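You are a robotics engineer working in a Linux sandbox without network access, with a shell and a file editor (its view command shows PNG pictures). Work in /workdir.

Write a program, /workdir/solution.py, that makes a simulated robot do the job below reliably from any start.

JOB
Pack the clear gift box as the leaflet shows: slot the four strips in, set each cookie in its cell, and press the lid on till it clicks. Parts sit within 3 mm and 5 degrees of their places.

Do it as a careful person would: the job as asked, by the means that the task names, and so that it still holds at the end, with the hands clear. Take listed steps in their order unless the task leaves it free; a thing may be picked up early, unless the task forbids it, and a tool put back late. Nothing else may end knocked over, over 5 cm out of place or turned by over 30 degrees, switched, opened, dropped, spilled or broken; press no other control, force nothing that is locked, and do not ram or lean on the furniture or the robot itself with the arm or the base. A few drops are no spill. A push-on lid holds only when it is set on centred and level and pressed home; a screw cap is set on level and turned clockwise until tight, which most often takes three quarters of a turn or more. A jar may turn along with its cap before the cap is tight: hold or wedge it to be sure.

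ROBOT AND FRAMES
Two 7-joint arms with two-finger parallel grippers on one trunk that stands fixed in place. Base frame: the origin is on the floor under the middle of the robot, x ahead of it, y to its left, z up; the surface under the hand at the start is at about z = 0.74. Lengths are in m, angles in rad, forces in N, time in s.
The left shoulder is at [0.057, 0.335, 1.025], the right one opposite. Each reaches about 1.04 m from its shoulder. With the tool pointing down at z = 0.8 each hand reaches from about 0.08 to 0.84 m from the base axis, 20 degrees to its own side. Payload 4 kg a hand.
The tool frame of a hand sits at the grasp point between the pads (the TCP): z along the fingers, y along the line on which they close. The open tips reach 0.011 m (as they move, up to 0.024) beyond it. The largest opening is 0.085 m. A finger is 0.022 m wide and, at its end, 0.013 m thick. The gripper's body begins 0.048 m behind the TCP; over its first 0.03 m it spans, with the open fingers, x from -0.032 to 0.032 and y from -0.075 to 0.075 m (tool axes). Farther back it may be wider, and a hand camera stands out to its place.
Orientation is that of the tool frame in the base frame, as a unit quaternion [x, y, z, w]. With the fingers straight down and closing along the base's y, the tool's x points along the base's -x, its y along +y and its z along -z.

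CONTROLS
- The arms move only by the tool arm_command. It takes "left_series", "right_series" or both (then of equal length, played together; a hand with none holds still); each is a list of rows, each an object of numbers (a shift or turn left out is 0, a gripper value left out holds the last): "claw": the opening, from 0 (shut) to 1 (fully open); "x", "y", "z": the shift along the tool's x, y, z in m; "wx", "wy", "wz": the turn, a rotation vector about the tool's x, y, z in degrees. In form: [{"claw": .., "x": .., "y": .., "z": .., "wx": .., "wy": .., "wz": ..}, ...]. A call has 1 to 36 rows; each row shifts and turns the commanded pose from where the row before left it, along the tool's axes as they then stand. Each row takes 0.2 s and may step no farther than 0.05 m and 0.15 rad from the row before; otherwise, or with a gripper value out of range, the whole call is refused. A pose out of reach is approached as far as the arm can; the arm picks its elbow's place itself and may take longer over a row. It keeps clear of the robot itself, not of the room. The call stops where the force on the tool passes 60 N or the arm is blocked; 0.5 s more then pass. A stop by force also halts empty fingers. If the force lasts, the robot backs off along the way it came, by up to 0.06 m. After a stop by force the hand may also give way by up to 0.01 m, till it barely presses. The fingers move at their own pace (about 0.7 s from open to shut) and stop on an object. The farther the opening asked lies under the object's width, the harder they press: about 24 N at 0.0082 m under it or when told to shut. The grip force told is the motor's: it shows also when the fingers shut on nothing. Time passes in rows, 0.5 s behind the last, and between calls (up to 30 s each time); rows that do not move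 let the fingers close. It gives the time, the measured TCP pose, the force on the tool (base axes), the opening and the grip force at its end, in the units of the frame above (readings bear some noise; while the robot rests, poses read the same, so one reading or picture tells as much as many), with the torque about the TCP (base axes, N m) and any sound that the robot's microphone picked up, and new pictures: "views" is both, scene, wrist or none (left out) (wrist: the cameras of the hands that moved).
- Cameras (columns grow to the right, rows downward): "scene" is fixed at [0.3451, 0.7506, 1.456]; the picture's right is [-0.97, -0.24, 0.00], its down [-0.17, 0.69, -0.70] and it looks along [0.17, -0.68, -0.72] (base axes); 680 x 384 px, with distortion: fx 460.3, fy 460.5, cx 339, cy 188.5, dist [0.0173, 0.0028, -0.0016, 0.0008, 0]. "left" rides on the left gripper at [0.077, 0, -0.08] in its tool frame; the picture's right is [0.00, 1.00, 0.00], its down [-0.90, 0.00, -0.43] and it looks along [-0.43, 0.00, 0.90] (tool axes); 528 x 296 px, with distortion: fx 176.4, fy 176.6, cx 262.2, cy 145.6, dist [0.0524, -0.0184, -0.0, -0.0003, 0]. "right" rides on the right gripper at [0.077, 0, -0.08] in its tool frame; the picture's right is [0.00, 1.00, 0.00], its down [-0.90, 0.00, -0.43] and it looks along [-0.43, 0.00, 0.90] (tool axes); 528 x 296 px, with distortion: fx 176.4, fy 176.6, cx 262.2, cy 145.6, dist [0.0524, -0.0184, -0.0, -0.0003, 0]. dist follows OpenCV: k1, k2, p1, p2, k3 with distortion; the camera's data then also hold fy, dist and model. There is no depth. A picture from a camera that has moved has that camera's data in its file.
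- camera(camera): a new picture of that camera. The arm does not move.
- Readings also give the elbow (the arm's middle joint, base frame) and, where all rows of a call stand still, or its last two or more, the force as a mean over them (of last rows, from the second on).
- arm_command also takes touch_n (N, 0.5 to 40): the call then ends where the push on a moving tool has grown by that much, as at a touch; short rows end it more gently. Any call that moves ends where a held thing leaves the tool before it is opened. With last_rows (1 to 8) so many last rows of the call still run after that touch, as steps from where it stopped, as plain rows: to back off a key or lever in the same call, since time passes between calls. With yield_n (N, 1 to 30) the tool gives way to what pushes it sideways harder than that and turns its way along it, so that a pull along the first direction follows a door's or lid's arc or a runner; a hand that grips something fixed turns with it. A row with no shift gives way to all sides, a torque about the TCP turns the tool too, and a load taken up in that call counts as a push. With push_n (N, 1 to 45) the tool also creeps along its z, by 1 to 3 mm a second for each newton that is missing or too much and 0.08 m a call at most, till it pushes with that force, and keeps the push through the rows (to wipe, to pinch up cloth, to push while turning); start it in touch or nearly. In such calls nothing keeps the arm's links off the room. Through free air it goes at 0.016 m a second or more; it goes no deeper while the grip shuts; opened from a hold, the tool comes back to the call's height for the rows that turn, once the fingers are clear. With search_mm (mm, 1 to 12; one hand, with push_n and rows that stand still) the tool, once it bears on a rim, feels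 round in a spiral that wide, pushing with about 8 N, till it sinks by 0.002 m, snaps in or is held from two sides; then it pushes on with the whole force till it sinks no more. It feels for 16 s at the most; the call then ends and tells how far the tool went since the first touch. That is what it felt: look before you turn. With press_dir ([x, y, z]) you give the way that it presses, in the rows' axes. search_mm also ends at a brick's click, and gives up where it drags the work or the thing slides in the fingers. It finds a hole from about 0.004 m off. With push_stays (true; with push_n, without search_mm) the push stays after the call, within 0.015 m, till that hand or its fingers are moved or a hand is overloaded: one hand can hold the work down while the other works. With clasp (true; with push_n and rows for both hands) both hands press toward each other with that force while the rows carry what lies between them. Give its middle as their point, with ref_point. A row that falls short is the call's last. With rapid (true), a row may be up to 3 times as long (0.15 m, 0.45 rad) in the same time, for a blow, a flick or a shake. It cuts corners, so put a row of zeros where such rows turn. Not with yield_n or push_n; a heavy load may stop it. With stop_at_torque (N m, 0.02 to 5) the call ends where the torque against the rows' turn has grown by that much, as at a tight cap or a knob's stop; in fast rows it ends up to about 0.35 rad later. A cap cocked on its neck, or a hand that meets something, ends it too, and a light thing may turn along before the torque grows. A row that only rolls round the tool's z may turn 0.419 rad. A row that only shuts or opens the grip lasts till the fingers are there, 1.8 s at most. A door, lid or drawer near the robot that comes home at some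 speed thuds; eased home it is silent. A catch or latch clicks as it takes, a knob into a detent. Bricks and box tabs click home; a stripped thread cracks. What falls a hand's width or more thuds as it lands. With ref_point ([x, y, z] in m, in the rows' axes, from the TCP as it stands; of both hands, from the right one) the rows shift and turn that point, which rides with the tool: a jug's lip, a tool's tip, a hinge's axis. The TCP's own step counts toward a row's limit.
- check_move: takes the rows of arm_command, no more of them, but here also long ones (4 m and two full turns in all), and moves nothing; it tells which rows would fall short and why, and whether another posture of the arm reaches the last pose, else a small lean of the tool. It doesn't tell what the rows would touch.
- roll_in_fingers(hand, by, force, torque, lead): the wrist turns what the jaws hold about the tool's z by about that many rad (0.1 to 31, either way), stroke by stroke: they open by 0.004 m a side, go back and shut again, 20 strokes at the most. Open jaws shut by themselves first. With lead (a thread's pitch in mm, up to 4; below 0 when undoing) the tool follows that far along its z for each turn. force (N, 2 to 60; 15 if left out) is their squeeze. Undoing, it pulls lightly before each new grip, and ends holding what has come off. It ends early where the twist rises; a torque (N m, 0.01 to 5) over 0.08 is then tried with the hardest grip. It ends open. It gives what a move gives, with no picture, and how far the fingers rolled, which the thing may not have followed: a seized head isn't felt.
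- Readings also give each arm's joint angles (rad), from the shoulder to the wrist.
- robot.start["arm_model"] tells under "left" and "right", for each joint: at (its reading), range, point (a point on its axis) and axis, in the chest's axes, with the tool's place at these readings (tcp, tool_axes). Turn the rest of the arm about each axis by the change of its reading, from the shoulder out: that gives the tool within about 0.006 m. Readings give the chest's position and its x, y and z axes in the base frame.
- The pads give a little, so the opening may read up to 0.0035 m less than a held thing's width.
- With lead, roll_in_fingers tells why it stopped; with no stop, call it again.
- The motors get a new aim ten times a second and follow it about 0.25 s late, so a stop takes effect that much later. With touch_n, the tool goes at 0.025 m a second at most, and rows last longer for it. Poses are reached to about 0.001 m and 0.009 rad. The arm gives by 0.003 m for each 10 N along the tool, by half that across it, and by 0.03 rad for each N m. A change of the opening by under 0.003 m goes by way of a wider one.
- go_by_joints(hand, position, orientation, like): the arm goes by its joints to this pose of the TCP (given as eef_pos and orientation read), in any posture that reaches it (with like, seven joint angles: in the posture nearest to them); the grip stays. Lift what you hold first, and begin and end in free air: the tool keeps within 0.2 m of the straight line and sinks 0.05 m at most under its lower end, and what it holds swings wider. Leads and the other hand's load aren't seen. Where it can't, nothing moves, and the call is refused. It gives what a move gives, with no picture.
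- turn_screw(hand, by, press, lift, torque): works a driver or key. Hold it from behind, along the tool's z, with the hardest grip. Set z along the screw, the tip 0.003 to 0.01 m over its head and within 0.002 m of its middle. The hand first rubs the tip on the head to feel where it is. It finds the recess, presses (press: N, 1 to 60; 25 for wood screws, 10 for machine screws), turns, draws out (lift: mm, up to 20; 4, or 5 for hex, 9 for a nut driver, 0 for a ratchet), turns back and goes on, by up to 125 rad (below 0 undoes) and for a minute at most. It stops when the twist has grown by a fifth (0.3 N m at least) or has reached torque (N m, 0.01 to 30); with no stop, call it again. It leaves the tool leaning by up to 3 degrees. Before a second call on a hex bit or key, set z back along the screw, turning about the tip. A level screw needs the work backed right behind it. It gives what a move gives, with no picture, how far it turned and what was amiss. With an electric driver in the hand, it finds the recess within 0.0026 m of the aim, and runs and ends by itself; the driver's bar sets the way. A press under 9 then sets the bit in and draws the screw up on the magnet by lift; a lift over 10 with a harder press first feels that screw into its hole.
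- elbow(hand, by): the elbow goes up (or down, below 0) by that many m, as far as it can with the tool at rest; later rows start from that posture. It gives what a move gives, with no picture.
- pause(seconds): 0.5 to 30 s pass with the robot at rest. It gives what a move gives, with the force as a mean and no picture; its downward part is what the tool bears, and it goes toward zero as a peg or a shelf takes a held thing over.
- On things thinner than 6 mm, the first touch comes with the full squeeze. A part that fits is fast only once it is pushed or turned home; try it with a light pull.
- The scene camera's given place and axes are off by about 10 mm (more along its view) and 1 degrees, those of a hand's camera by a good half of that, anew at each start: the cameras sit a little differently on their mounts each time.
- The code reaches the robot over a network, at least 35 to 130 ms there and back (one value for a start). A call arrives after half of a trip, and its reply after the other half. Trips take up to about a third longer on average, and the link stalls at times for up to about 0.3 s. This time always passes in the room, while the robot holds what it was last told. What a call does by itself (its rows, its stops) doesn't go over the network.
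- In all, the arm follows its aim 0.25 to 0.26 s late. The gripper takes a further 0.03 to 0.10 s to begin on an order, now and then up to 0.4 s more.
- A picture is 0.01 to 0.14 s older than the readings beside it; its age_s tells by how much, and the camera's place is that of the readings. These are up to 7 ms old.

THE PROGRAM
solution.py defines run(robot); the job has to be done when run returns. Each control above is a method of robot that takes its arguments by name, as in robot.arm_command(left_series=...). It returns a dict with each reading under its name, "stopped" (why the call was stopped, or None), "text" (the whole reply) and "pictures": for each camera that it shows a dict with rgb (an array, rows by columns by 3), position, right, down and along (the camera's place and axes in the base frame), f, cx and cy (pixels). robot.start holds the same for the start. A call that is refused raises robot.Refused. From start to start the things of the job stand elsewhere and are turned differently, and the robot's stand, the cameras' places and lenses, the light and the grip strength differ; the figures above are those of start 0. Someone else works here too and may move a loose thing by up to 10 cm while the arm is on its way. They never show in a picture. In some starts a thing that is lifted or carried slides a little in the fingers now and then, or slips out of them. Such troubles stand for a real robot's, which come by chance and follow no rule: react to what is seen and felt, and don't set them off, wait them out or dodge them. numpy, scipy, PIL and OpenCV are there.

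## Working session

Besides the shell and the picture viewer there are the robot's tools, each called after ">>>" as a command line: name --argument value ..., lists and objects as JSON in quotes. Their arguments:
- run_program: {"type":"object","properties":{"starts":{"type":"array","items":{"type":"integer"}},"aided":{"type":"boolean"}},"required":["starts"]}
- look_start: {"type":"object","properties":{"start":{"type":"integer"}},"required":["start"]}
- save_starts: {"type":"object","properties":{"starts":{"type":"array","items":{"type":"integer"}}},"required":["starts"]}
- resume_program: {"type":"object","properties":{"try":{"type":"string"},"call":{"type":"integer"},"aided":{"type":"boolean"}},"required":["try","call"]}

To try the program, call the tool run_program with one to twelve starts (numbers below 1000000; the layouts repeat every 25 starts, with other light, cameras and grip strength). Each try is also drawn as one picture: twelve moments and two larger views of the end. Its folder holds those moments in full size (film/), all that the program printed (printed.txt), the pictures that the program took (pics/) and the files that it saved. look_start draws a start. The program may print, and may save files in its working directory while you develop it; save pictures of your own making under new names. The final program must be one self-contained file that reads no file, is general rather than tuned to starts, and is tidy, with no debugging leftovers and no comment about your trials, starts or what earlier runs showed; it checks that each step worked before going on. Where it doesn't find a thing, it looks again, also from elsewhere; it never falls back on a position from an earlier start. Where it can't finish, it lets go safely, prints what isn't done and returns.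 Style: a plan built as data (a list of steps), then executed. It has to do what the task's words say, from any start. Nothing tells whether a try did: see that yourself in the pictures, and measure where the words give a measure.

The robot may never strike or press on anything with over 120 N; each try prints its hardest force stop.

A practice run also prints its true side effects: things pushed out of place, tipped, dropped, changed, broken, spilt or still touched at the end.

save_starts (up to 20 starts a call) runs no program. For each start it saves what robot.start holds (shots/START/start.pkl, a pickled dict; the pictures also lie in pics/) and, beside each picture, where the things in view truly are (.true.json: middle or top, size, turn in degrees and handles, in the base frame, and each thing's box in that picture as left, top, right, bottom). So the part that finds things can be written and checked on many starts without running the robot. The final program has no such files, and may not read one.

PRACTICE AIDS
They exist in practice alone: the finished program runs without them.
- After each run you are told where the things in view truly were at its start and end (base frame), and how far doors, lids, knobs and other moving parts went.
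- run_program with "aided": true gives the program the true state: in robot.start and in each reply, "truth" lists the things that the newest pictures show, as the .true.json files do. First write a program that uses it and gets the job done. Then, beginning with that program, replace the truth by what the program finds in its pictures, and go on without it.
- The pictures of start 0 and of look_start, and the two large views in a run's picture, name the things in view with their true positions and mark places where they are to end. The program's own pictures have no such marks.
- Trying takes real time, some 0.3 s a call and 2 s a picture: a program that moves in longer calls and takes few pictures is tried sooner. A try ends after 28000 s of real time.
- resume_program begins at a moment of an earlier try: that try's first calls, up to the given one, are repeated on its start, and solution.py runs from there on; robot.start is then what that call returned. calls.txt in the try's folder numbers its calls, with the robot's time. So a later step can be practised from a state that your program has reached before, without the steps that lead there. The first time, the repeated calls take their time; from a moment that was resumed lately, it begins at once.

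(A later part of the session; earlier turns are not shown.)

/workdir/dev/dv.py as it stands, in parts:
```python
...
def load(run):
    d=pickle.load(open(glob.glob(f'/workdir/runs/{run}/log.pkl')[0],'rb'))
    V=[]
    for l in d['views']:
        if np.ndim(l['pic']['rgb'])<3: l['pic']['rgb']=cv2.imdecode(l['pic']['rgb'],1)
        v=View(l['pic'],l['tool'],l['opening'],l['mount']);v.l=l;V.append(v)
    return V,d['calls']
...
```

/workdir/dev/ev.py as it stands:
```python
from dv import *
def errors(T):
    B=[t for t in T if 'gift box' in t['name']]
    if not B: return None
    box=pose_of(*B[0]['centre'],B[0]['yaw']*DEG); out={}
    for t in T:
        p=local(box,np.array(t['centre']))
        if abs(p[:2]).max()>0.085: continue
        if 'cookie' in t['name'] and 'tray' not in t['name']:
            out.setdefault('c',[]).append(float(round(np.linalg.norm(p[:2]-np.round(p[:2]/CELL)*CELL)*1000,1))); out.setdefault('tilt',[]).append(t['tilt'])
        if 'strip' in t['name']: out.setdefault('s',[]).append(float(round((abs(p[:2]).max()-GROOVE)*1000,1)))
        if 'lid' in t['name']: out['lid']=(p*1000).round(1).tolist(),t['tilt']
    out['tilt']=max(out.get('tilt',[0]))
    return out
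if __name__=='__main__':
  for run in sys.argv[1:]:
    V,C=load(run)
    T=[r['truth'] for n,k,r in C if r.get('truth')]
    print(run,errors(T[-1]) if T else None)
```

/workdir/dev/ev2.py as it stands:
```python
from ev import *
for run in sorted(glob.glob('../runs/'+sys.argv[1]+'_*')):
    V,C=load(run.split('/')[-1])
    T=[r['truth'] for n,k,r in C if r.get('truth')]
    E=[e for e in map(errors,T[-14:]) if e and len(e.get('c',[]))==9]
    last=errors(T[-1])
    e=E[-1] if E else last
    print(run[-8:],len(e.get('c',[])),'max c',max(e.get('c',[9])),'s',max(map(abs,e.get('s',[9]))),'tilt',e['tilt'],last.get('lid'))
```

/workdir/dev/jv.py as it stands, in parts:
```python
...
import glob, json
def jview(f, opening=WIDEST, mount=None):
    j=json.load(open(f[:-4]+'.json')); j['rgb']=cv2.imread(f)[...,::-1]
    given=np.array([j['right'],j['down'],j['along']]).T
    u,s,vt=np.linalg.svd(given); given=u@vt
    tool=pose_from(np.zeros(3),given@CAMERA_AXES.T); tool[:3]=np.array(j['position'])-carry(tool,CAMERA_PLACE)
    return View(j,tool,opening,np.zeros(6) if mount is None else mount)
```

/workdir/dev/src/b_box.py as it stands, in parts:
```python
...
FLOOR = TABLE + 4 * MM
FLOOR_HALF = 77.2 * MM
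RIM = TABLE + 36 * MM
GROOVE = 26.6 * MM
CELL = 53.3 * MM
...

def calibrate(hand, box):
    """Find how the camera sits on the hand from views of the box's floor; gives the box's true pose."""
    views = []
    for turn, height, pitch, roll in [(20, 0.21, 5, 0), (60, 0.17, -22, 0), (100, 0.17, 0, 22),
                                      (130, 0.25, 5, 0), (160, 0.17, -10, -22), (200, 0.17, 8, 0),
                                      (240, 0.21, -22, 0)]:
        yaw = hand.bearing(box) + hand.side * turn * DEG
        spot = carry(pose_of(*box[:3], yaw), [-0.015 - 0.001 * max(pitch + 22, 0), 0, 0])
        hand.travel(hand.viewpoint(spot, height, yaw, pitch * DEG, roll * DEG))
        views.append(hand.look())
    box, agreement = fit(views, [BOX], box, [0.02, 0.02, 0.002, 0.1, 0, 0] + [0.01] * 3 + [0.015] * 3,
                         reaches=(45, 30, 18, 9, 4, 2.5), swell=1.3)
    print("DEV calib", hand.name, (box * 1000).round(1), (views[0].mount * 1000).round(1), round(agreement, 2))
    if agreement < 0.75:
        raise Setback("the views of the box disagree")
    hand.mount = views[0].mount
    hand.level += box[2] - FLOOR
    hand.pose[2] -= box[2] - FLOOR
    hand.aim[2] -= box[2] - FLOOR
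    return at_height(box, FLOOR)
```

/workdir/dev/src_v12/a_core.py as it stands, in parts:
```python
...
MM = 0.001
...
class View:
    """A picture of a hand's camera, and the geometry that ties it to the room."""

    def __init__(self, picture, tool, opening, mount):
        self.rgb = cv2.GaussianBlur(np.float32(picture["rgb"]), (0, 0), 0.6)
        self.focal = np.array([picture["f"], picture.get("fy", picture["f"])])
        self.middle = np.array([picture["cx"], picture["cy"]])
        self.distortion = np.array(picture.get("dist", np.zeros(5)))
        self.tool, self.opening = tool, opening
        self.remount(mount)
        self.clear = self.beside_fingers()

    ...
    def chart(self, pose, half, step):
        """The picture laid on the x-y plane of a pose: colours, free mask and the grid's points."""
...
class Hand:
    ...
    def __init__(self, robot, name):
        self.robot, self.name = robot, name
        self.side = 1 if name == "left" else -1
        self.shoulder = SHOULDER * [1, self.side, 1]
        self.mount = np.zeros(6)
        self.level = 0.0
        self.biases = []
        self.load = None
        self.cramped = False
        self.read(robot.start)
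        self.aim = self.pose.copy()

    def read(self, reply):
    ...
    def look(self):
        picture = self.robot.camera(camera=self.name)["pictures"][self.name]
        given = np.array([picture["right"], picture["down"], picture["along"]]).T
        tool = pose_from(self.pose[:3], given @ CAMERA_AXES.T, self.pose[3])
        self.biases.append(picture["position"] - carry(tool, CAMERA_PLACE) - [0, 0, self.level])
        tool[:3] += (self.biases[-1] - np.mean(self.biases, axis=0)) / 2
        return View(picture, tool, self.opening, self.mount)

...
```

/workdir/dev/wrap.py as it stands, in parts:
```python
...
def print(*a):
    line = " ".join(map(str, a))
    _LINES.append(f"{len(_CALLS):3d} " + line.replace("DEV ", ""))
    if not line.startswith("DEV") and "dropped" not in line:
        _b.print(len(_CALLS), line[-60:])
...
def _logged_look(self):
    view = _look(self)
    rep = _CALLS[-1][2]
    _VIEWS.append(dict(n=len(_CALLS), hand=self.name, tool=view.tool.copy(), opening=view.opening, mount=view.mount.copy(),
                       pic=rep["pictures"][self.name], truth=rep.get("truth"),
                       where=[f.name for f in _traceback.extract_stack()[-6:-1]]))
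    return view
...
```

```bash
cd /workdir/dev; python - <<'EOF'
def sub(f,a,b):
    s=open(f).read(); assert s.count(a)==1,(f,a,s.count(a)); open(f,'w').write(s.replace(a,b))
A,B='src/a_core.py','src/b_box.py'
sub(A,'def __init__(self, picture, tool, opening, mount):','def __init__(self, picture, tool, opening, mount, balance):')
sub(A,'np.float32(picture["rgb"]), (0, 0), 0.6)','np.float32(picture["rgb"] * balance), (0, 0), 0.6)')
sub(A,'        self.mount = np.zeros(6)\n','        self.mount = np.zeros(6)\n        self.balance = np.ones(3)\n')
sub(A,'return View(picture, tool, self.opening, self.mount)','return View(picture, tool, self.opening, self.mount, self.balance)')
sub(B,'FLOOR_HALF = 77.2 * MM\n','FLOOR_HALF = 77.2 * MM\nFLOOR_TINT = np.array([1.04, 1.01, 0.95])\n')
sub(B,'''def calibrate(hand, box):
    """Find how the camera sits on the hand from views of the box's floor; gives the box's true pose."""''',
'''def white_balance(views, box):
    """The gains for red, green and blue that give the box's white floor its proper tint."""
    charts = [view.chart(box, 60 * MM, 5 * MM) for view in views]
    floor = np.median(np.vstack([rgb[free] for rgb, free, _ in charts]), axis=0)
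    return FLOOR_TINT * floor.mean() / floor


def calibrate(hand, box):
    """Find the camera's seat on the hand and its colour cast from views of the box; gives the box's true pose."""''')
sub(B,'    hand.mount = views[0].mount\n','    hand.mount = views[0].mount\n    hand.balance = hand.balance * white_balance(views, box)\n    print("DEV balance", hand.balance)\n')
sub('wrap.py','mount=view.mount.copy(),','mount=view.mount.copy(), balance=self.balance.copy(),')
sub('dv.py',"v=View(l['pic'],l['tool'],l['opening'],l['mount']);","v=View(l['pic'],l['tool'],l['opening'],l['mount'],l.get('balance',np.ones(3)));")
sub('jv.py',"np.zeros(6) if mount is None else mount)","np.zeros(6) if mount is None else mount,np.array(balance))")
sub('jv.py',"mount=None):","mount=None, balance=(1.,1.,1.)):")
EOF
python mkfinal.py /tmp/f.py; diff /tmp/f.py final_v12.py; cat src/*.py wrap.py > ../solution.py
```

```text
undefined set()
never read {None, '_', '__init__'}
unused in top_edge {'eye'}
unused in top_and_ends {'eye'}
unused in lid_edge {'eye'}
1446 lines; over 120: 0 max 120
111,112c111,112
<     def __init__(self, picture, tool, opening, mount, balance):
<         self.rgb = cv2.GaussianBlur(np.float32(picture["rgb"] * balance), (0, 0), 0.6)
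---
>     def __init__(self, picture, tool, opening, mount):
>         self.rgb = cv2.GaussianBlur(np.float32(picture["rgb"]), (0, 0), 0.6)
276d275
<         self.balance = np.ones(3)
459c458
<         return View(picture, tool, self.opening, self.mount, self.balance)
---
>         return View(picture, tool, self.opening, self.mount)
488d486
< FLOOR_TINT = np.array([1.04, 1.01, 0.95])
554,560d551
< def white_balance(views, box):
<     """The gains for red, green and blue that give the box's white floor its proper tint."""
<     charts = [view.chart(box, 60 * MM, 5 * MM) for view in views]
<     floor = np.median(np.vstack([rgb[free] for rgb, free, _ in charts]), axis=0)
<     return FLOOR_TINT * floor.mean() / floor
< 
< 
562c553
<     """Find the camera's seat on the hand and its colour cast from views of the box; gives the box's true pose."""
---
>     """Find how the camera sits on the hand from views of the box's floor; gives the box's true pose."""
572c563
<                          reaches=(45, 30, 18, 9, 4, 2.5), swell=1.3)
---
>                          reaches=(45, 30, 18, 9, 4, 2.5))
576d566
<     hand.balance = hand.balance * white_balance(views, box)
```

>>> run_program --starts '[278,513,260,266,211,220,228,254,204,179,221,246]' --aided true

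```text
start 278: the program ran to its end; ended at 712 s after 301 calls; force stops 0; side effects: none; picture: runs/054_start278/film.png
truly, at the start (base frame, m): 
truly, at the end (base frame, m): clear gift box middle [0.529, 0.082, 0.758], turned -100.0 degrees; red divider strip middle [0.503, 0.086, 0.756], turned -100.0 degrees; red divider strip middle [0.555, 0.077, 0.756], turned -100.0 degrees; red divider strip middle [0.533, 0.107, 0.756], turned -10.0 degrees; red divider strip middle [0.524, 0.055, 0.756], turned -10.0 degrees; yellow pineapple cookie middle [0.582, 0.073, 0.757], turned -43.0 degrees; yellow pineapple cookie middle [0.52, 0.029, 0.757], turned -84.0 degrees; yellow pineapple cookie middle [0.538, 0.133, 0.757], turned -133.0 degrees; yellow pineapple cookie middle [0.475, 0.091, 0.757], turned -94.0 degrees; brown cocoa cookie middle [0.468, 0.039, 0.757], turned 113.0 degrees; brown cocoa cookie middle [0.571, 0.019, 0.757], turned -157.0 degrees; brown cocoa cookie middle [0.485, 0.143, 0.757], turned 90.0 degrees; brown cocoa cookie middle [0.591, 0.124, 0.757], turned 17.0 degrees; clear square lid middle [0.529, 0.082, 0.787], turned -10.0 degrees; green dotted ring middle [0.497, -0.503, 0.765], turned -90.0 degrees; yellow fluted disc middle [0.497, -0.417, 0.761], turned -90.0 degrees
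301 The box is packed and shut.

start 513: the program ran to its end; ended at 753 s after 325 calls; force stops 0; side effects: none; picture: runs/054_start513/film.png
truly, at the start (base frame, m): clear gift box middle [0.533, 0.197, 0.758], turned -97.0 degrees; red divider strip middle [0.685, 0.312, 0.76], turned -61.0 degrees; red divider strip middle [0.714, 0.328, 0.76], turned -61.0 degrees; red divider strip middle [0.743, 0.344, 0.76], turned -61.0 degrees; red divider strip middle [0.772, 0.36, 0.76], turned -61.0 degrees; white sugar cookie middle [0.68, 0.172, 0.753], turned 41.0 degrees; yellow pineapple cookie middle [0.532, 0.041, 0.757], turned 162.0 degrees; yellow pineapple cookie middle [0.641, -0.155, 0.753], turned 5.0 degrees; yellow pineapple cookie middle [0.522, -0.137, 0.753], turned -165.0 degrees; yellow pineapple cookie middle [0.694, -0.139, 0.753], turned 96.0 degrees; brown cocoa cookie middle [0.453, -0.114, 0.753], turned -118.0 degrees; brown cocoa cookie middle [0.832, -0.093, 0.753], turned 104.0 degrees; brown cocoa cookie middle [0.637, 0.005, 0.757], turned -32.0 degrees; brown cocoa cookie middle [0.742, 0.105, 0.753], turned 3.0 degrees; clear square lid middle [0.512, 0.498, 0.76], turned -83.0 degrees; yellow fluted disc middle [0.497, -0.231, 0.761], turned -90.0 degrees
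truly, at the end (base frame, m): clear gift box middle [0.537, 0.194, 0.758], turned -96.0 degrees; red divider strip middle [0.51, 0.197, 0.756], turned -97.0 degrees; red divider strip middle [0.563, 0.191, 0.756], turned -97.0 degrees; red divider strip middle [0.54, 0.22, 0.756], turned -6.0 degrees; red divider strip middle [0.533, 0.168, 0.756], turned -6.0 degrees; white sugar cookie middle [0.536, 0.195, 0.757], turned 40.0 degrees; yellow pineapple cookie middle [0.53, 0.14, 0.757], turned -138.0 degrees; yellow pineapple cookie middle [0.543, 0.247, 0.757], turned 2.0 degrees; yellow pineapple cookie middle [0.483, 0.199, 0.757], turned -173.0 degrees; yellow pineapple cookie middle [0.59, 0.189, 0.757], turned -53.0 degrees; brown cocoa cookie middle [0.478, 0.147, 0.757], turned -121.0 degrees; brown cocoa cookie middle [0.584, 0.135, 0.757], turned 102.0 degrees; brown cocoa cookie middle [0.49, 0.251, 0.757], turned -30.0 degrees; brown cocoa cookie middle [0.597, 0.242, 0.757], turned 0.0 degrees; clear square lid middle [0.537, 0.194, 0.787], turned -96.0 degrees; green dotted ring middle [0.497, -0.403, 0.765], turned -90.0 degrees
195 ell (0, 1): the yellow cookie is no longer where it was seen
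325 The box is packed and shut.

start 260: the program ran to its end; ended at 677 s after 290 calls; force stops 0; side effects: none; picture: runs/054_start260/film.png
truly, at the start (base frame, m): clear gift box middle [0.469, 0.145, 0.758], turned 169.0 degrees; red divider strip middle [0.647, 0.21, 0.76], turned -82.0 degrees; red divider strip middle [0.679, 0.215, 0.76], turned -82.0 degrees; red divider strip middle [0.712, 0.22, 0.76], turned -82.0 degrees; red divider strip middle [0.745, 0.224, 0.76], turned -82.0 degrees; white sugar cookie middle [0.631, 0.063, 0.753], turned 63.0 degrees; yellow pineapple cookie middle [0.371, -0.046, 0.753], turned -52.0 degrees; yellow pineapple cookie middle [0.475, -0.071, 0.757], turned 96.0 degrees; yellow pineapple cookie middle [0.433, -0.184, 0.753], turned 121.0 degrees; yellow pineapple cookie middle [0.681, -0.028, 0.757], turned 26.0 degrees; brown cocoa cookie middle [0.748, -0.173, 0.753], turned 120.0 degrees; brown cocoa cookie middle [0.526, -0.169, 0.753], turned 112.0 degrees; brown cocoa cookie middle [0.554, -0.061, 0.757], turned -141.0 degrees; brown cocoa cookie middle [0.676, -0.189, 0.753], turned 29.0 degrees; clear square lid middle [0.464, 0.364, 0.76], turned 81.0 degrees; blue grooved ring middle [0.533, -0.281, 0.765], turned -90.0 degrees
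truly, at the end (base frame, m): 
241 ng left the tool; the commanded pose is now the measured one
276 press the lid on: the lid rests on the rim
290 The box is packed and shut.

start 266: the program ran to its end; ended at 744 s after 314 calls; force stops 0; side effects: none; picture: runs/054_start266/film.png
truly, at the start (base frame, m): clear gift box middle [0.503, 0.126, 0.758], turned 175.0 degrees; red divider strip middle [0.663, 0.233, 0.76], turned -101.0 degrees; red divider strip middle [0.696, 0.226, 0.76], turned -101.0 degrees; red divider strip middle [0.728, 0.22, 0.76], turned -101.0 degrees; red divider strip middle [0.76, 0.213, 0.76], turned -101.0 degrees; white sugar cookie middle [0.413, -0.107, 0.753], turned 69.0 degrees; yellow pineapple cookie middle [0.681, -0.028, 0.757], turned -2.0 degrees; yellow pineapple cookie middle [0.654, -0.179, 0.753], turned -180.0 degrees; yellow pineapple cookie middle [0.765, 0.07, 0.753], turned -58.0 degrees; yellow pineapple cookie middle [0.756, -0.198, 0.753], turned -134.0 degrees; brown cocoa cookie middle [0.577, -0.174, 0.753], turned 66.0 degrees; brown cocoa cookie middle [0.738, -0.066, 0.757], turned -50.0 degrees; brown cocoa cookie middle [0.601, -0.023, 0.757], turned -17.0 degrees; brown cocoa cookie middle [0.659, 0.057, 0.753], turned 46.0 degrees; clear square lid middle [0.516, 0.338, 0.76], turned 171.0 degrees; yellow fluted disc middle [0.497, -0.281, 0.761], turned -90.0 degrees
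truly, at the end (base frame, m): clear gift box middle [0.505, 0.124, 0.758], turned 174.0 degrees; red divider strip middle [0.479, 0.127, 0.756], turned -96.0 degrees; red divider strip middle [0.531, 0.122, 0.756], turned -96.0 degrees; red divider strip middle [0.508, 0.151, 0.756], turned 174.0 degrees; red divider strip middle [0.503, 0.098, 0.756], turned 174.0 degrees; yellow pineapple cookie middle [0.51, 0.177, 0.757], turned -3.0 degrees; yellow pineapple cookie middle [0.559, 0.119, 0.757], turned -165.0 degrees; yellow pineapple cookie middle [0.452, 0.129, 0.757], turned -55.0 degrees; yellow pineapple cookie middle [0.5, 0.071, 0.757], turned -127.0 degrees; brown cocoa cookie middle [0.447, 0.077, 0.757], turned 71.0 degrees; brown cocoa cookie middle [0.564, 0.171, 0.757], turned -48.0 degrees; brown cocoa cookie middle [0.552, 0.067, 0.757], turned -18.0 degrees; brown cocoa cookie middle [0.458, 0.182, 0.757], turned 51.0 degrees; clear square lid middle [0.505, 0.124, 0.787], turned 174.0 degrees; green dotted ring middle [0.497, -0.453, 0.765], turned -90.0 degrees; wooden strip rack middle [0.713, 0.223, 0.749], turned -102.0 degrees
314 The box is packed and shut.

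start 211: the program ran to its end; ended at 761 s after 328 calls; force stops 0; side effects: none; picture: runs/054_start211/film.png
truly, at the start (base frame, m): clear gift box middle [0.502, 0.184, 0.758], turned -6.0 degrees; red divider strip middle [0.684, 0.332, 0.76], turned -98.0 degrees; red divider strip middle [0.716, 0.327, 0.76], turned -98.0 degrees; red divider strip middle [0.749, 0.322, 0.76], turned -98.0 degrees; red divider strip middle [0.782, 0.318, 0.76], turned -98.0 degrees; white sugar cookie middle [0.573, -0.13, 0.753], turned 160.0 degrees; yellow pineapple cookie middle [0.593, 0.029, 0.757], turned 145.0 degrees; yellow pineapple cookie middle [0.753, 0.023, 0.757], turned 77.0 degrees; yellow pineapple cookie middle [0.824, -0.102, 0.753], turned -50.0 degrees; yellow pineapple cookie middle [0.663, 0.042, 0.757], turned 27.0 degrees; brown cocoa cookie middle [0.66, -0.159, 0.753], turned -93.0 degrees; brown cocoa cookie middle [0.757, -0.151, 0.753], turned 155.0 degrees; brown cocoa cookie middle [0.732, 0.154, 0.753], turned 142.0 degrees; brown cocoa cookie middle [0.792, 0.091, 0.753], turned -90.0 degrees; clear square lid middle [0.526, 0.402, 0.76], turned -77.0 degrees; long cookie tray middle [0.608, -0.007, 0.744], turned -90.0 degrees
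truly, at the end (base frame, m): clear gift box middle [0.502, 0.181, 0.758], turned -7.0 degrees; red divider strip middle [0.476, 0.184, 0.756], turned -97.0 degrees; red divider strip middle [0.529, 0.178, 0.756], turned -97.0 degrees; red divider strip middle [0.506, 0.207, 0.756], turned 173.0 degrees; red divider strip middle [0.5, 0.154, 0.756], turned 173.0 degrees; yellow pineapple cookie middle [0.555, 0.175, 0.757], turned -150.0 degrees; yellow pineapple cookie middle [0.45, 0.186, 0.757], turned 125.0 degrees; yellow pineapple cookie middle [0.508, 0.234, 0.757], turned -11.0 degrees; yellow pineapple cookie middle [0.496, 0.128, 0.757], turned 19.0 degrees; brown cocoa cookie middle [0.561, 0.227, 0.757], turned -133.0 degrees; brown cocoa cookie middle [0.455, 0.24, 0.757], turned 154.0 degrees; brown cocoa cookie middle [0.443, 0.134, 0.757], turned 142.0 degrees; brown cocoa cookie middle [0.548, 0.122, 0.757], turned -87.0 degrees; clear square lid middle [0.502, 0.181, 0.787], turned -97.0 degrees; green dotted ring middle [0.497, -0.403, 0.765], turned -90.0 degrees; yellow fluted disc middle [0.497, -0.317, 0.761], turned -90.0 degrees
212 ll (0, -1): the yellow cookie is no longer where it was seen
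328 The box is packed and shut.

start 220: the program ran to its end; ended at 704 s after 308 calls; force stops 0; side effects: none; picture: runs/054_start220/film.png
truly, at the start (base frame, m): clear gift box middle [0.426, 0.084, 0.758], turned -112.0 degrees; red divider strip middle [0.588, 0.156, 0.76], turned -83.0 degrees; red divider strip middle [0.621, 0.16, 0.76], turned -83.0 degrees; red divider strip middle [0.654, 0.164, 0.76], turned -83.0 degrees; red divider strip middle [0.687, 0.168, 0.76], turned -83.0 degrees; white sugar cookie middle [0.708, -0.037, 0.753], turned 21.0 degrees; yellow pineapple cookie middle [0.644, 0.035, 0.753], turned 84.0 degrees; yellow pineapple cookie middle [0.586, -0.19, 0.757], turned 76.0 degrees; yellow pineapple cookie middle [0.601, -0.039, 0.753], turned -149.0 degrees; yellow pineapple cookie middle [0.494, -0.282, 0.753], turned 61.0 degrees; brown cocoa cookie middle [0.62, -0.116, 0.757], turned -93.0 degrees; brown cocoa cookie middle [0.386, -0.111, 0.757], turned 47.0 degrees; brown cocoa cookie middle [0.628, -0.257, 0.753], turned -161.0 degrees; brown cocoa cookie middle [0.398, -0.288, 0.753], turned -4.0 degrees; clear square lid middle [0.524, 0.356, 0.76], turned -87.0 degrees; blue grooved ring middle [0.483, -0.381, 0.765], turned -90.0 degrees
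truly, at the end (base frame, m): clear gift box middle [0.426, 0.082, 0.758], turned -112.0 degrees; red divider strip middle [0.402, 0.092, 0.756], turned -112.0 degrees; red divider strip middle [0.451, 0.072, 0.756], turned -112.0 degrees; red divider strip middle [0.436, 0.107, 0.756], turned -22.0 degrees; red divider strip middle [0.417, 0.058, 0.756], turned -22.0 degrees; white sugar cookie middle [0.426, 0.081, 0.757], turned 22.0 degrees; yellow pineapple cookie middle [0.476, 0.062, 0.757], turned 142.0 degrees; yellow pineapple cookie middle [0.406, 0.032, 0.757], turned 56.0 degrees; yellow pineapple cookie middle [0.446, 0.131, 0.757], turned 161.0 degrees; yellow pineapple cookie middle [0.376, 0.102, 0.757], turned 86.0 degrees; brown cocoa cookie middle [0.496, 0.113, 0.757], turned -88.0 degrees; brown cocoa cookie middle [0.397, 0.152, 0.757], turned 53.0 degrees; brown cocoa cookie middle [0.357, 0.053, 0.757], turned -165.0 degrees; brown cocoa cookie middle [0.457, 0.014, 0.757], turned 1.0 degrees; clear square lid middle [0.426, 0.082, 0.787], turned -112.0 degrees; yellow fluted disc middle [0.397, -0.467, 0.761], turned -90.0 degrees
240 ell (1, -1): the brown cookie is no longer where it was seen
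308 The box is packed and shut.

start 228: the program ran to its end; ended at 812 s after 335 calls; force stops 0; side effects: none; picture: runs/054_start228/film.png
truly, at the start (base frame, m): 
truly, at the end (base frame, m): clear gift box middle [0.53, 0.082, 0.758], turned -100.0 degrees; red divider strip middle [0.504, 0.086, 0.756], turned -100.0 degrees; red divider strip middle [0.556, 0.077, 0.756], turned -100.0 degrees; red divider strip middle [0.535, 0.108, 0.756], turned -10.0 degrees; red divider strip middle [0.526, 0.056, 0.756], turned -10.0 degrees; white sugar cookie middle [0.53, 0.081, 0.757], turned 174.0 degrees; yellow pineapple cookie middle [0.54, 0.135, 0.757], turned 8.0 degrees; yellow pineapple cookie middle [0.522, 0.029, 0.757], turned -68.0 degrees; yellow pineapple cookie middle [0.582, 0.072, 0.757], turned 162.0 degrees; yellow pineapple cookie middle [0.477, 0.091, 0.757], turned -93.0 degrees; brown cocoa cookie middle [0.573, 0.02, 0.757], turned 112.0 degrees; brown cocoa cookie middle [0.469, 0.038, 0.757], turned -157.0 degrees; brown cocoa cookie middle [0.487, 0.142, 0.757], turned 88.0 degrees; brown cocoa cookie middle [0.591, 0.124, 0.757], turned 15.0 degrees; clear square lid middle [0.53, 0.082, 0.787], turned -10.0 degrees; green dotted ring middle [0.497, -0.503, 0.765], turned -90.0 degrees
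218  (0, -1): the fingers met something beside the yellow cookie
335 The box is packed and shut.

start 254: the program ran to its end; ended at 644 s after 281 calls; force stops 0; side effects: none; picture: runs/054_start254/film.png
truly, at the start (base frame, m): clear gift box middle [0.373, 0.056, 0.758], turned -113.0 degrees; red divider strip middle [0.528, 0.182, 0.76], turned -108.0 degrees; red divider strip middle [0.56, 0.172, 0.76], turned -108.0 degrees; red divider strip middle [0.591, 0.162, 0.76], turned -108.0 degrees; red divider strip middle [0.623, 0.152, 0.76], turned -108.0 degrees; white sugar cookie middle [0.262, -0.09, 0.753], turned -108.0 degrees; yellow pineapple cookie middle [0.548, -0.202, 0.757], turned 31.0 degrees; yellow pineapple cookie middle [0.462, -0.18, 0.757], turned 98.0 degrees; yellow pineapple cookie middle [0.725, -0.189, 0.753], turned 96.0 degrees; yellow pineapple cookie middle [0.577, 0.019, 0.753], turned 135.0 degrees; brown cocoa cookie middle [0.395, -0.122, 0.757], turned 66.0 degrees; brown cocoa cookie middle [0.346, -0.273, 0.753], turned 109.0 degrees; brown cocoa cookie middle [0.65, -0.012, 0.753], turned 125.0 degrees; brown cocoa cookie middle [0.437, -0.272, 0.753], turned -68.0 degrees; clear square lid middle [0.38, 0.274, 0.76], turned 175.0 degrees; wooden strip rack middle [0.575, 0.167, 0.749], turned -108.0 degrees
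truly, at the end (base frame, m): clear gift box middle [0.375, 0.054, 0.758], turned -113.0 degrees; red divider strip middle [0.351, 0.065, 0.756], turned -112.0 degrees; red divider strip middle [0.4, 0.044, 0.756], turned -113.0 degrees; red divider strip middle [0.385, 0.079, 0.756], turned -23.0 degrees; red divider strip middle [0.365, 0.03, 0.756], turned -23.0 degrees; white sugar cookie middle [0.375, 0.054, 0.757], turned -110.0 degrees; yellow pineapple cookie middle [0.326, 0.075, 0.757], turned 17.0 degrees; yellow pineapple cookie middle [0.424, 0.034, 0.757], turned 115.0 degrees; yellow pineapple cookie middle [0.354, 0.005, 0.757], turned -177.0 degrees; yellow pineapple cookie middle [0.395, 0.104, 0.757], turned 131.0 degrees; brown cocoa cookie middle [0.444, 0.083, 0.757], turned 64.0 degrees; brown cocoa cookie middle [0.347, 0.124, 0.757], turned 115.0 degrees; brown cocoa cookie middle [0.402, -0.016, 0.757], turned 123.0 degrees; brown cocoa cookie middle [0.305, 0.025, 0.757], turned -65.0 degrees; clear square lid middle [0.375, 0.054, 0.787], turned 157.0 degrees; yellow fluted disc middle [0.347, -0.467, 0.761], turned -90.0 degrees
281 The box is packed and shut.

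start 204: the program ran to its end; ended at 669 s after 293 calls; force stops 0; side effects: none; picture: runs/054_start204/film.png
truly, at the start (base frame, m): clear gift box middle [0.373, 0.056, 0.758], turned -113.0 degrees; red divider strip middle [0.528, 0.182, 0.76], turned -108.0 degrees; red divider strip middle [0.56, 0.172, 0.76], turned -108.0 degrees; red divider strip middle [0.591, 0.162, 0.76], turned -108.0 degrees; red divider strip middle [0.623, 0.152, 0.76], turned -108.0 degrees; white sugar cookie middle [0.262, -0.09, 0.753], turned -108.0 degrees; yellow pineapple cookie middle [0.548, -0.202, 0.757], turned 31.0 degrees; yellow pineapple cookie middle [0.462, -0.18, 0.757], turned 98.0 degrees; yellow pineapple cookie middle [0.725, -0.189, 0.753], turned 96.0 degrees; yellow pineapple cookie middle [0.577, 0.019, 0.753], turned 135.0 degrees; brown cocoa cookie middle [0.395, -0.122, 0.757], turned 66.0 degrees; brown cocoa cookie middle [0.346, -0.273, 0.753], turned 109.0 degrees; brown cocoa cookie middle [0.65, -0.012, 0.753], turned 125.0 degrees; brown cocoa cookie middle [0.437, -0.272, 0.753], turned -68.0 degrees; clear square lid middle [0.38, 0.274, 0.76], turned 175.0 degrees; long cookie tray middle [0.458, -0.157, 0.744], turned -90.0 degrees
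truly, at the end (base frame, m): clear gift box middle [0.373, 0.054, 0.758], turned -113.0 degrees; red divider strip middle [0.349, 0.065, 0.756], turned -113.0 degrees; red divider strip middle [0.398, 0.044, 0.756], turned -113.0 degrees; red divider strip middle [0.384, 0.078, 0.756], turned -23.0 degrees; red divider strip middle [0.363, 0.03, 0.756], turned -23.0 degrees; yellow pineapple cookie middle [0.325, 0.076, 0.757], turned 18.0 degrees; yellow pineapple cookie middle [0.422, 0.032, 0.757], turned 115.0 degrees; yellow pineapple cookie middle [0.352, 0.004, 0.757], turned 153.0 degrees; yellow pineapple cookie middle [0.394, 0.104, 0.757], turned 136.0 degrees; brown cocoa cookie middle [0.443, 0.082, 0.757], turned 55.0 degrees; brown cocoa cookie middle [0.345, 0.124, 0.757], turned 105.0 degrees; brown cocoa cookie middle [0.303, 0.026, 0.757], turned 125.0 degrees; brown cocoa cookie middle [0.401, -0.016, 0.757], turned -59.0 degrees; clear square lid middle [0.373, 0.054, 0.787], turned 157.0 degrees; yellow fluted disc middle [0.347, -0.467, 0.761], turned -90.0 degrees; yellow fluted disc middle [0.433, -0.467, 0.761], turned -90.0 degrees
236 ell (1, -1): the brown cookie is no longer where it was seen
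293 The box is packed and shut.

start 179: the program ran to its end; ended at 629 s after 275 calls; force stops 0; side effects: none; picture: runs/054_start179/film.png
truly, at the start (base frame, m): clear gift box middle [0.373, 0.056, 0.758], turned -113.0 degrees; red divider strip middle [0.528, 0.182, 0.76], turned -108.0 degrees; red divider strip middle [0.56, 0.172, 0.76], turned -108.0 degrees; red divider strip middle [0.591, 0.162, 0.76], turned -108.0 degrees; red divider strip middle [0.623, 0.152, 0.76], turned -108.0 degrees; white sugar cookie middle [0.262, -0.09, 0.753], turned -108.0 degrees; yellow pineapple cookie middle [0.548, -0.202, 0.757], turned 31.0 degrees; yellow pineapple cookie middle [0.462, -0.18, 0.757], turned 98.0 degrees; yellow pineapple cookie middle [0.725, -0.189, 0.753], turned 96.0 degrees; yellow pineapple cookie middle [0.577, 0.019, 0.753], turned 135.0 degrees; brown cocoa cookie middle [0.395, -0.122, 0.757], turned 66.0 degrees; brown cocoa cookie middle [0.346, -0.273, 0.753], turned 109.0 degrees; brown cocoa cookie middle [0.65, -0.012, 0.753], turned 125.0 degrees; brown cocoa cookie middle [0.437, -0.272, 0.753], turned -68.0 degrees; clear square lid middle [0.38, 0.274, 0.76], turned 175.0 degrees; wooden strip rack middle [0.575, 0.167, 0.749], turned -108.0 degrees
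truly, at the end (base frame, m): clear gift box middle [0.374, 0.055, 0.758], turned -113.0 degrees; red divider strip middle [0.35, 0.065, 0.756], turned -113.0 degrees; red divider strip middle [0.399, 0.044, 0.756], turned -113.0 degrees; red divider strip middle [0.384, 0.08, 0.756], turned -23.0 degrees; red divider strip middle [0.364, 0.03, 0.756], turned -23.0 degrees; yellow pineapple cookie middle [0.325, 0.075, 0.757], turned 75.0 degrees; yellow pineapple cookie middle [0.423, 0.034, 0.757], turned 128.0 degrees; yellow pineapple cookie middle [0.353, 0.006, 0.757], turned 23.0 degrees; yellow pineapple cookie middle [0.395, 0.104, 0.757], turned 138.0 degrees; brown cocoa cookie middle [0.346, 0.124, 0.757], turned 71.0 degrees; brown cocoa cookie middle [0.401, -0.015, 0.757], turned 110.0 degrees; brown cocoa cookie middle [0.304, 0.027, 0.757], turned 123.0 degrees; brown cocoa cookie middle [0.444, 0.083, 0.757], turned -66.0 degrees; clear square lid middle [0.374, 0.055, 0.787], turned 157.0 degrees; yellow fluted disc middle [0.347, -0.467, 0.761], turned -90.0 degrees; yellow fluted disc middle [0.433, -0.467, 0.761], turned -90.0 degrees
275 The box is packed and shut.

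start 221: the program ran to its end; ended at 648 s after 283 calls; force stops 0; side effects: none; picture: runs/054_start221/film.png
truly, at the start (base frame, m): clear gift box middle [0.528, 0.027, 0.758], turned -86.0 degrees; red divider strip middle [0.659, 0.177, 0.76], turned -88.0 degrees; red divider strip middle [0.692, 0.178, 0.76], turned -88.0 degrees; red divider strip middle [0.725, 0.18, 0.76], turned -88.0 degrees; red divider strip middle [0.758, 0.181, 0.76], turned -88.0 degrees; white sugar cookie middle [0.725, -0.295, 0.753], turned -119.0 degrees; yellow pineapple cookie middle [0.678, -0.114, 0.757], turned -113.0 degrees; yellow pineapple cookie middle [0.403, -0.103, 0.753], turned 26.0 degrees; yellow pineapple cookie middle [0.674, 0.021, 0.753], turned 138.0 degrees; yellow pineapple cookie middle [0.534, -0.185, 0.757], turned -96.0 degrees; brown cocoa cookie middle [0.558, -0.273, 0.753], turned -65.0 degrees; brown cocoa cookie middle [0.727, -0.195, 0.757], turned 105.0 degrees; brown cocoa cookie middle [0.79, 0.004, 0.753], turned 109.0 degrees; brown cocoa cookie middle [0.812, -0.217, 0.753], turned -93.0 degrees; clear square lid middle [0.522, 0.239, 0.76], turned 73.0 degrees; yellow fluted disc middle [0.497, -0.381, 0.761], turned -90.0 degrees
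truly, at the end (base frame, m): clear gift box middle [0.529, 0.025, 0.758], turned -86.0 degrees; red divider strip middle [0.502, 0.023, 0.756], turned -86.0 degrees; red divider strip middle [0.555, 0.026, 0.756], turned -86.0 degrees; red divider strip middle [0.527, 0.051, 0.756], turned -176.0 degrees; red divider strip middle [0.531, -0.002, 0.756], turned -176.0 degrees; white sugar cookie middle [0.528, 0.025, 0.757], turned -118.0 degrees; yellow pineapple cookie middle [0.533, -0.027, 0.757], turned -117.0 degrees; yellow pineapple cookie middle [0.582, 0.028, 0.757], turned 58.0 degrees; yellow pineapple cookie middle [0.476, 0.021, 0.757], turned 96.0 degrees; yellow pineapple cookie middle [0.525, 0.079, 0.757], turned -99.0 degrees; brown cocoa cookie middle [0.472, 0.074, 0.757], turned -65.0 degrees; brown cocoa cookie middle [0.578, 0.082, 0.757], turned 100.0 degrees; brown cocoa cookie middle [0.585, -0.024, 0.757], turned 104.0 degrees; brown cocoa cookie middle [0.479, -0.032, 0.757], turned -92.0 degrees; clear square lid middle [0.529, 0.025, 0.787], turned 94.0 degrees; yellow fluted disc middle [0.497, -0.467, 0.761], turned -90.0 degrees
283 The box is packed and shut.

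start 246: the program ran to its end; ended at 659 s after 293 calls; force stops 0; side effects: none; picture: runs/054_start246/film.png
truly, at the start (base frame, m): clear gift box middle [0.528, 0.027, 0.758], turned -86.0 degrees; red divider strip middle [0.659, 0.177, 0.76], turned -88.0 degrees; red divider strip middle [0.692, 0.178, 0.76], turned -88.0 degrees; red divider strip middle [0.725, 0.18, 0.76], turned -88.0 degrees; red divider strip middle [0.758, 0.181, 0.76], turned -88.0 degrees; white sugar cookie middle [0.725, -0.295, 0.753], turned -119.0 degrees; yellow pineapple cookie middle [0.678, -0.114, 0.757], turned -113.0 degrees; yellow pineapple cookie middle [0.403, -0.103, 0.753], turned 26.0 degrees; yellow pineapple cookie middle [0.674, 0.021, 0.753], turned 138.0 degrees; yellow pineapple cookie middle [0.534, -0.185, 0.757], turned -96.0 degrees; brown cocoa cookie middle [0.558, -0.273, 0.753], turned -65.0 degrees; brown cocoa cookie middle [0.727, -0.195, 0.757], turned 105.0 degrees; brown cocoa cookie middle [0.79, 0.004, 0.753], turned 109.0 degrees; brown cocoa cookie middle [0.812, -0.217, 0.753], turned -93.0 degrees; clear square lid middle [0.522, 0.239, 0.76], turned 73.0 degrees; yellow fluted disc middle [0.497, -0.381, 0.761], turned -90.0 degrees
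truly, at the end (base frame, m): clear gift box middle [0.528, 0.027, 0.758], turned -86.0 degrees; red divider strip middle [0.502, 0.025, 0.756], turned -86.0 degrees; red divider strip middle [0.555, 0.029, 0.756], turned -86.0 degrees; red divider strip middle [0.527, 0.054, 0.756], turned -176.0 degrees; red divider strip middle [0.53, 0.001, 0.756], turned -176.0 degrees; white sugar cookie middle [0.529, 0.028, 0.757], turned -121.0 degrees; yellow pineapple cookie middle [0.581, 0.031, 0.757], turned -112.0 degrees; yellow pineapple cookie middle [0.475, 0.024, 0.757], turned 48.0 degrees; yellow pineapple cookie middle [0.532, -0.025, 0.757], turned 158.0 degrees; yellow pineapple cookie middle [0.524, 0.081, 0.757], turned -99.0 degrees; brown cocoa cookie middle [0.471, 0.077, 0.757], turned -70.0 degrees; brown cocoa cookie middle [0.479, -0.028, 0.757], turned 103.0 degrees; brown cocoa cookie middle [0.577, 0.085, 0.757], turned 109.0 degrees; brown cocoa cookie middle [0.585, -0.02, 0.757], turned -95.0 degrees; clear square lid middle [0.528, 0.027, 0.787], turned 94.0 degrees; yellow fluted disc middle [0.497, -0.467, 0.761], turned -90.0 degrees
256 ll (-1, -1): the brown cookie is no longer where it was seen
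293 The box is packed and shut.
```

```bash
cd /workdir/dev; python mkfinal.py >/dev/null; cp ../solution.py final_v13.py; cp -r src src_v13; python ev2.py 054; cat ../runs/054_start*/dev.txt | grep pressed | awk '{print $3}' | sort -n | tr '\n' ' '; echo; echo 260; awk '$1>=268' ../runs/054_start260/dev.txt | cut -c1-190; echo 228; awk '$1>=208 && $1<=228' ../runs/054_start228/dev.txt | cut -c1-170; echo slides; for d in ../runs/054_start*; do echo -n "$(basename $d | cut -c10-) $(grep -c ' slide ' $d/dev.txt)  "; done
```

```text
start179 9 max c 1.2 s 0.7 tilt 0 ([0.0, 0.0, 29.0], 0)
start204 9 max c 2.0 s 0.6 tilt 0 ([0.0, 0.0, 29.0], 0)
start211 9 max c 2.0 s 0.6 tilt 0 ([0.0, 0.0, 29.0], 0)
start220 9 max c 2.1 s 1.0 tilt 0 ([0.0, 0.0, 29.0], 0)
start221 9 max c 1.2 s 0.6 tilt 0 ([0.0, 0.0, 29.0], 0)
start228 9 max c 1.8 s 0.3 tilt 0 ([0.0, 0.0, 29.0], 0)
start246 9 max c 2.5 s 0.5 tilt 0 ([0.0, 0.0, 29.0], 0)
start254 9 max c 1.2 s 0.6 tilt 0 ([0.0, 0.0, 29.0], 0)
start260 9 max c 1.3 s 1.1 tilt 0 ([0.0, 0.0, 29.0], 0)
start266 9 max c 1.6 s 0.6 tilt 0 ([0.0, 0.0, 29.0], 0)
start278 9 max c 1.8 s 1.3 tilt 0 ([0.0, 0.0, 29.0], 0)
start513 9 max c 1.7 s 0.6 tilt 0 ([0.0, 0.0, 29.0], 0)
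-1.1 -0.7 -0.7 -0.7 -0.6 -0.3 -0.3 -0.2 -0.2 -0.1 -0.1 -0.0 0.1 0.1 0.1 0.1 0.2 0.2 0.2 0.2 0.3 0.3 0.3 0.3 0.3 0.4 0.4 0.5 0.5 0.5 0.6 0.6 0.6 0.7 0.7 0.7 0.7 0.7 0.8 0.8 0.8 0.8 0.8 0.9 0.9 1.0 1.2 1.3 
260
269 lid [463.5 364.  752.   81.2  -0.    0. ] [-0.4 -1.7] 0.74
271 grip lid [  0.1  -0.  -29.3   0.    0.    0. ] 0.0269 [ 0.5  0.7 -0.7]
274 stands [-0.4  0.8 -0.1] 0.88
274 held [  0.4  -2.6 -34.    0.3  -0.5  -0. ] 0.56
276 lid touch [ 0.2 -0.6  5.4 -0.2 -0.2 -0.1] 
276 press the lid on: the lid rests on the rim
280 box [-3.1 -0.4  0.  -0.2] 0.94 0.94 0.94
283 stands [ 0.2  0.3 -0.2] 0.87
283 held [ -0.6   0.2 -38.6   5.2  -0.6  -0. ] 0.87
285 lid touch [ 0.5  0.3  1.4  0.  -0.1  0. ] 
286 HEARD snap
286 lid press 22 [ 0.7 -0.2 -0.1  0.  -0.1  0. ] [0.1 0.1 1.5] snap
288 done press the lid on
290 shut [ 0.5 -0.6] 1.0
290 done check the lid
290 The box is packed and shut.
228
208 sightings [0.3  0.06] {'w': [[578, 280]], 'y': [], 'b': [[453, -218], [573, -227], [778, 37], [657, -71]]}
210 sightings [0.51 0.06] {'w': [[578, 280]], 'y': [], 'b': [[453, -218], [573, -227], [778, 37], [657, -71]]}
212 sightings [0.72 0.06] {'w': [[578, 280]], 'y': [[893, -93]], 'b': [[656, -71], [453, -218], [573, -227], [779, 38]]}
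214 cookie yellow right [896.  -95.7] 1.0
216 hover -40 0.016 [0.3 0.4] 1.0
218 set a yellow cookie in cell (0, -1): the fingers met something beside the yellow cookie
222 box [-0.1  0.1  0.  -0.6] 0.99 0.99 0.99
224 cookie yellow right [896.5 -95.6] 1.0
226 hover -32 0.017 [ 0.4 -0.2] 1.0
228 grip yellow cookie [  4.4  -0.1 -20.2 188.8 -31.7   4.6] 0.0343 [ 0.  -1.3 -0.3]
slides
179 0  204 2  211 5  220 0  221 2  228 5  246 2  254 2  260 0  266 3  278 2  513 4  
```

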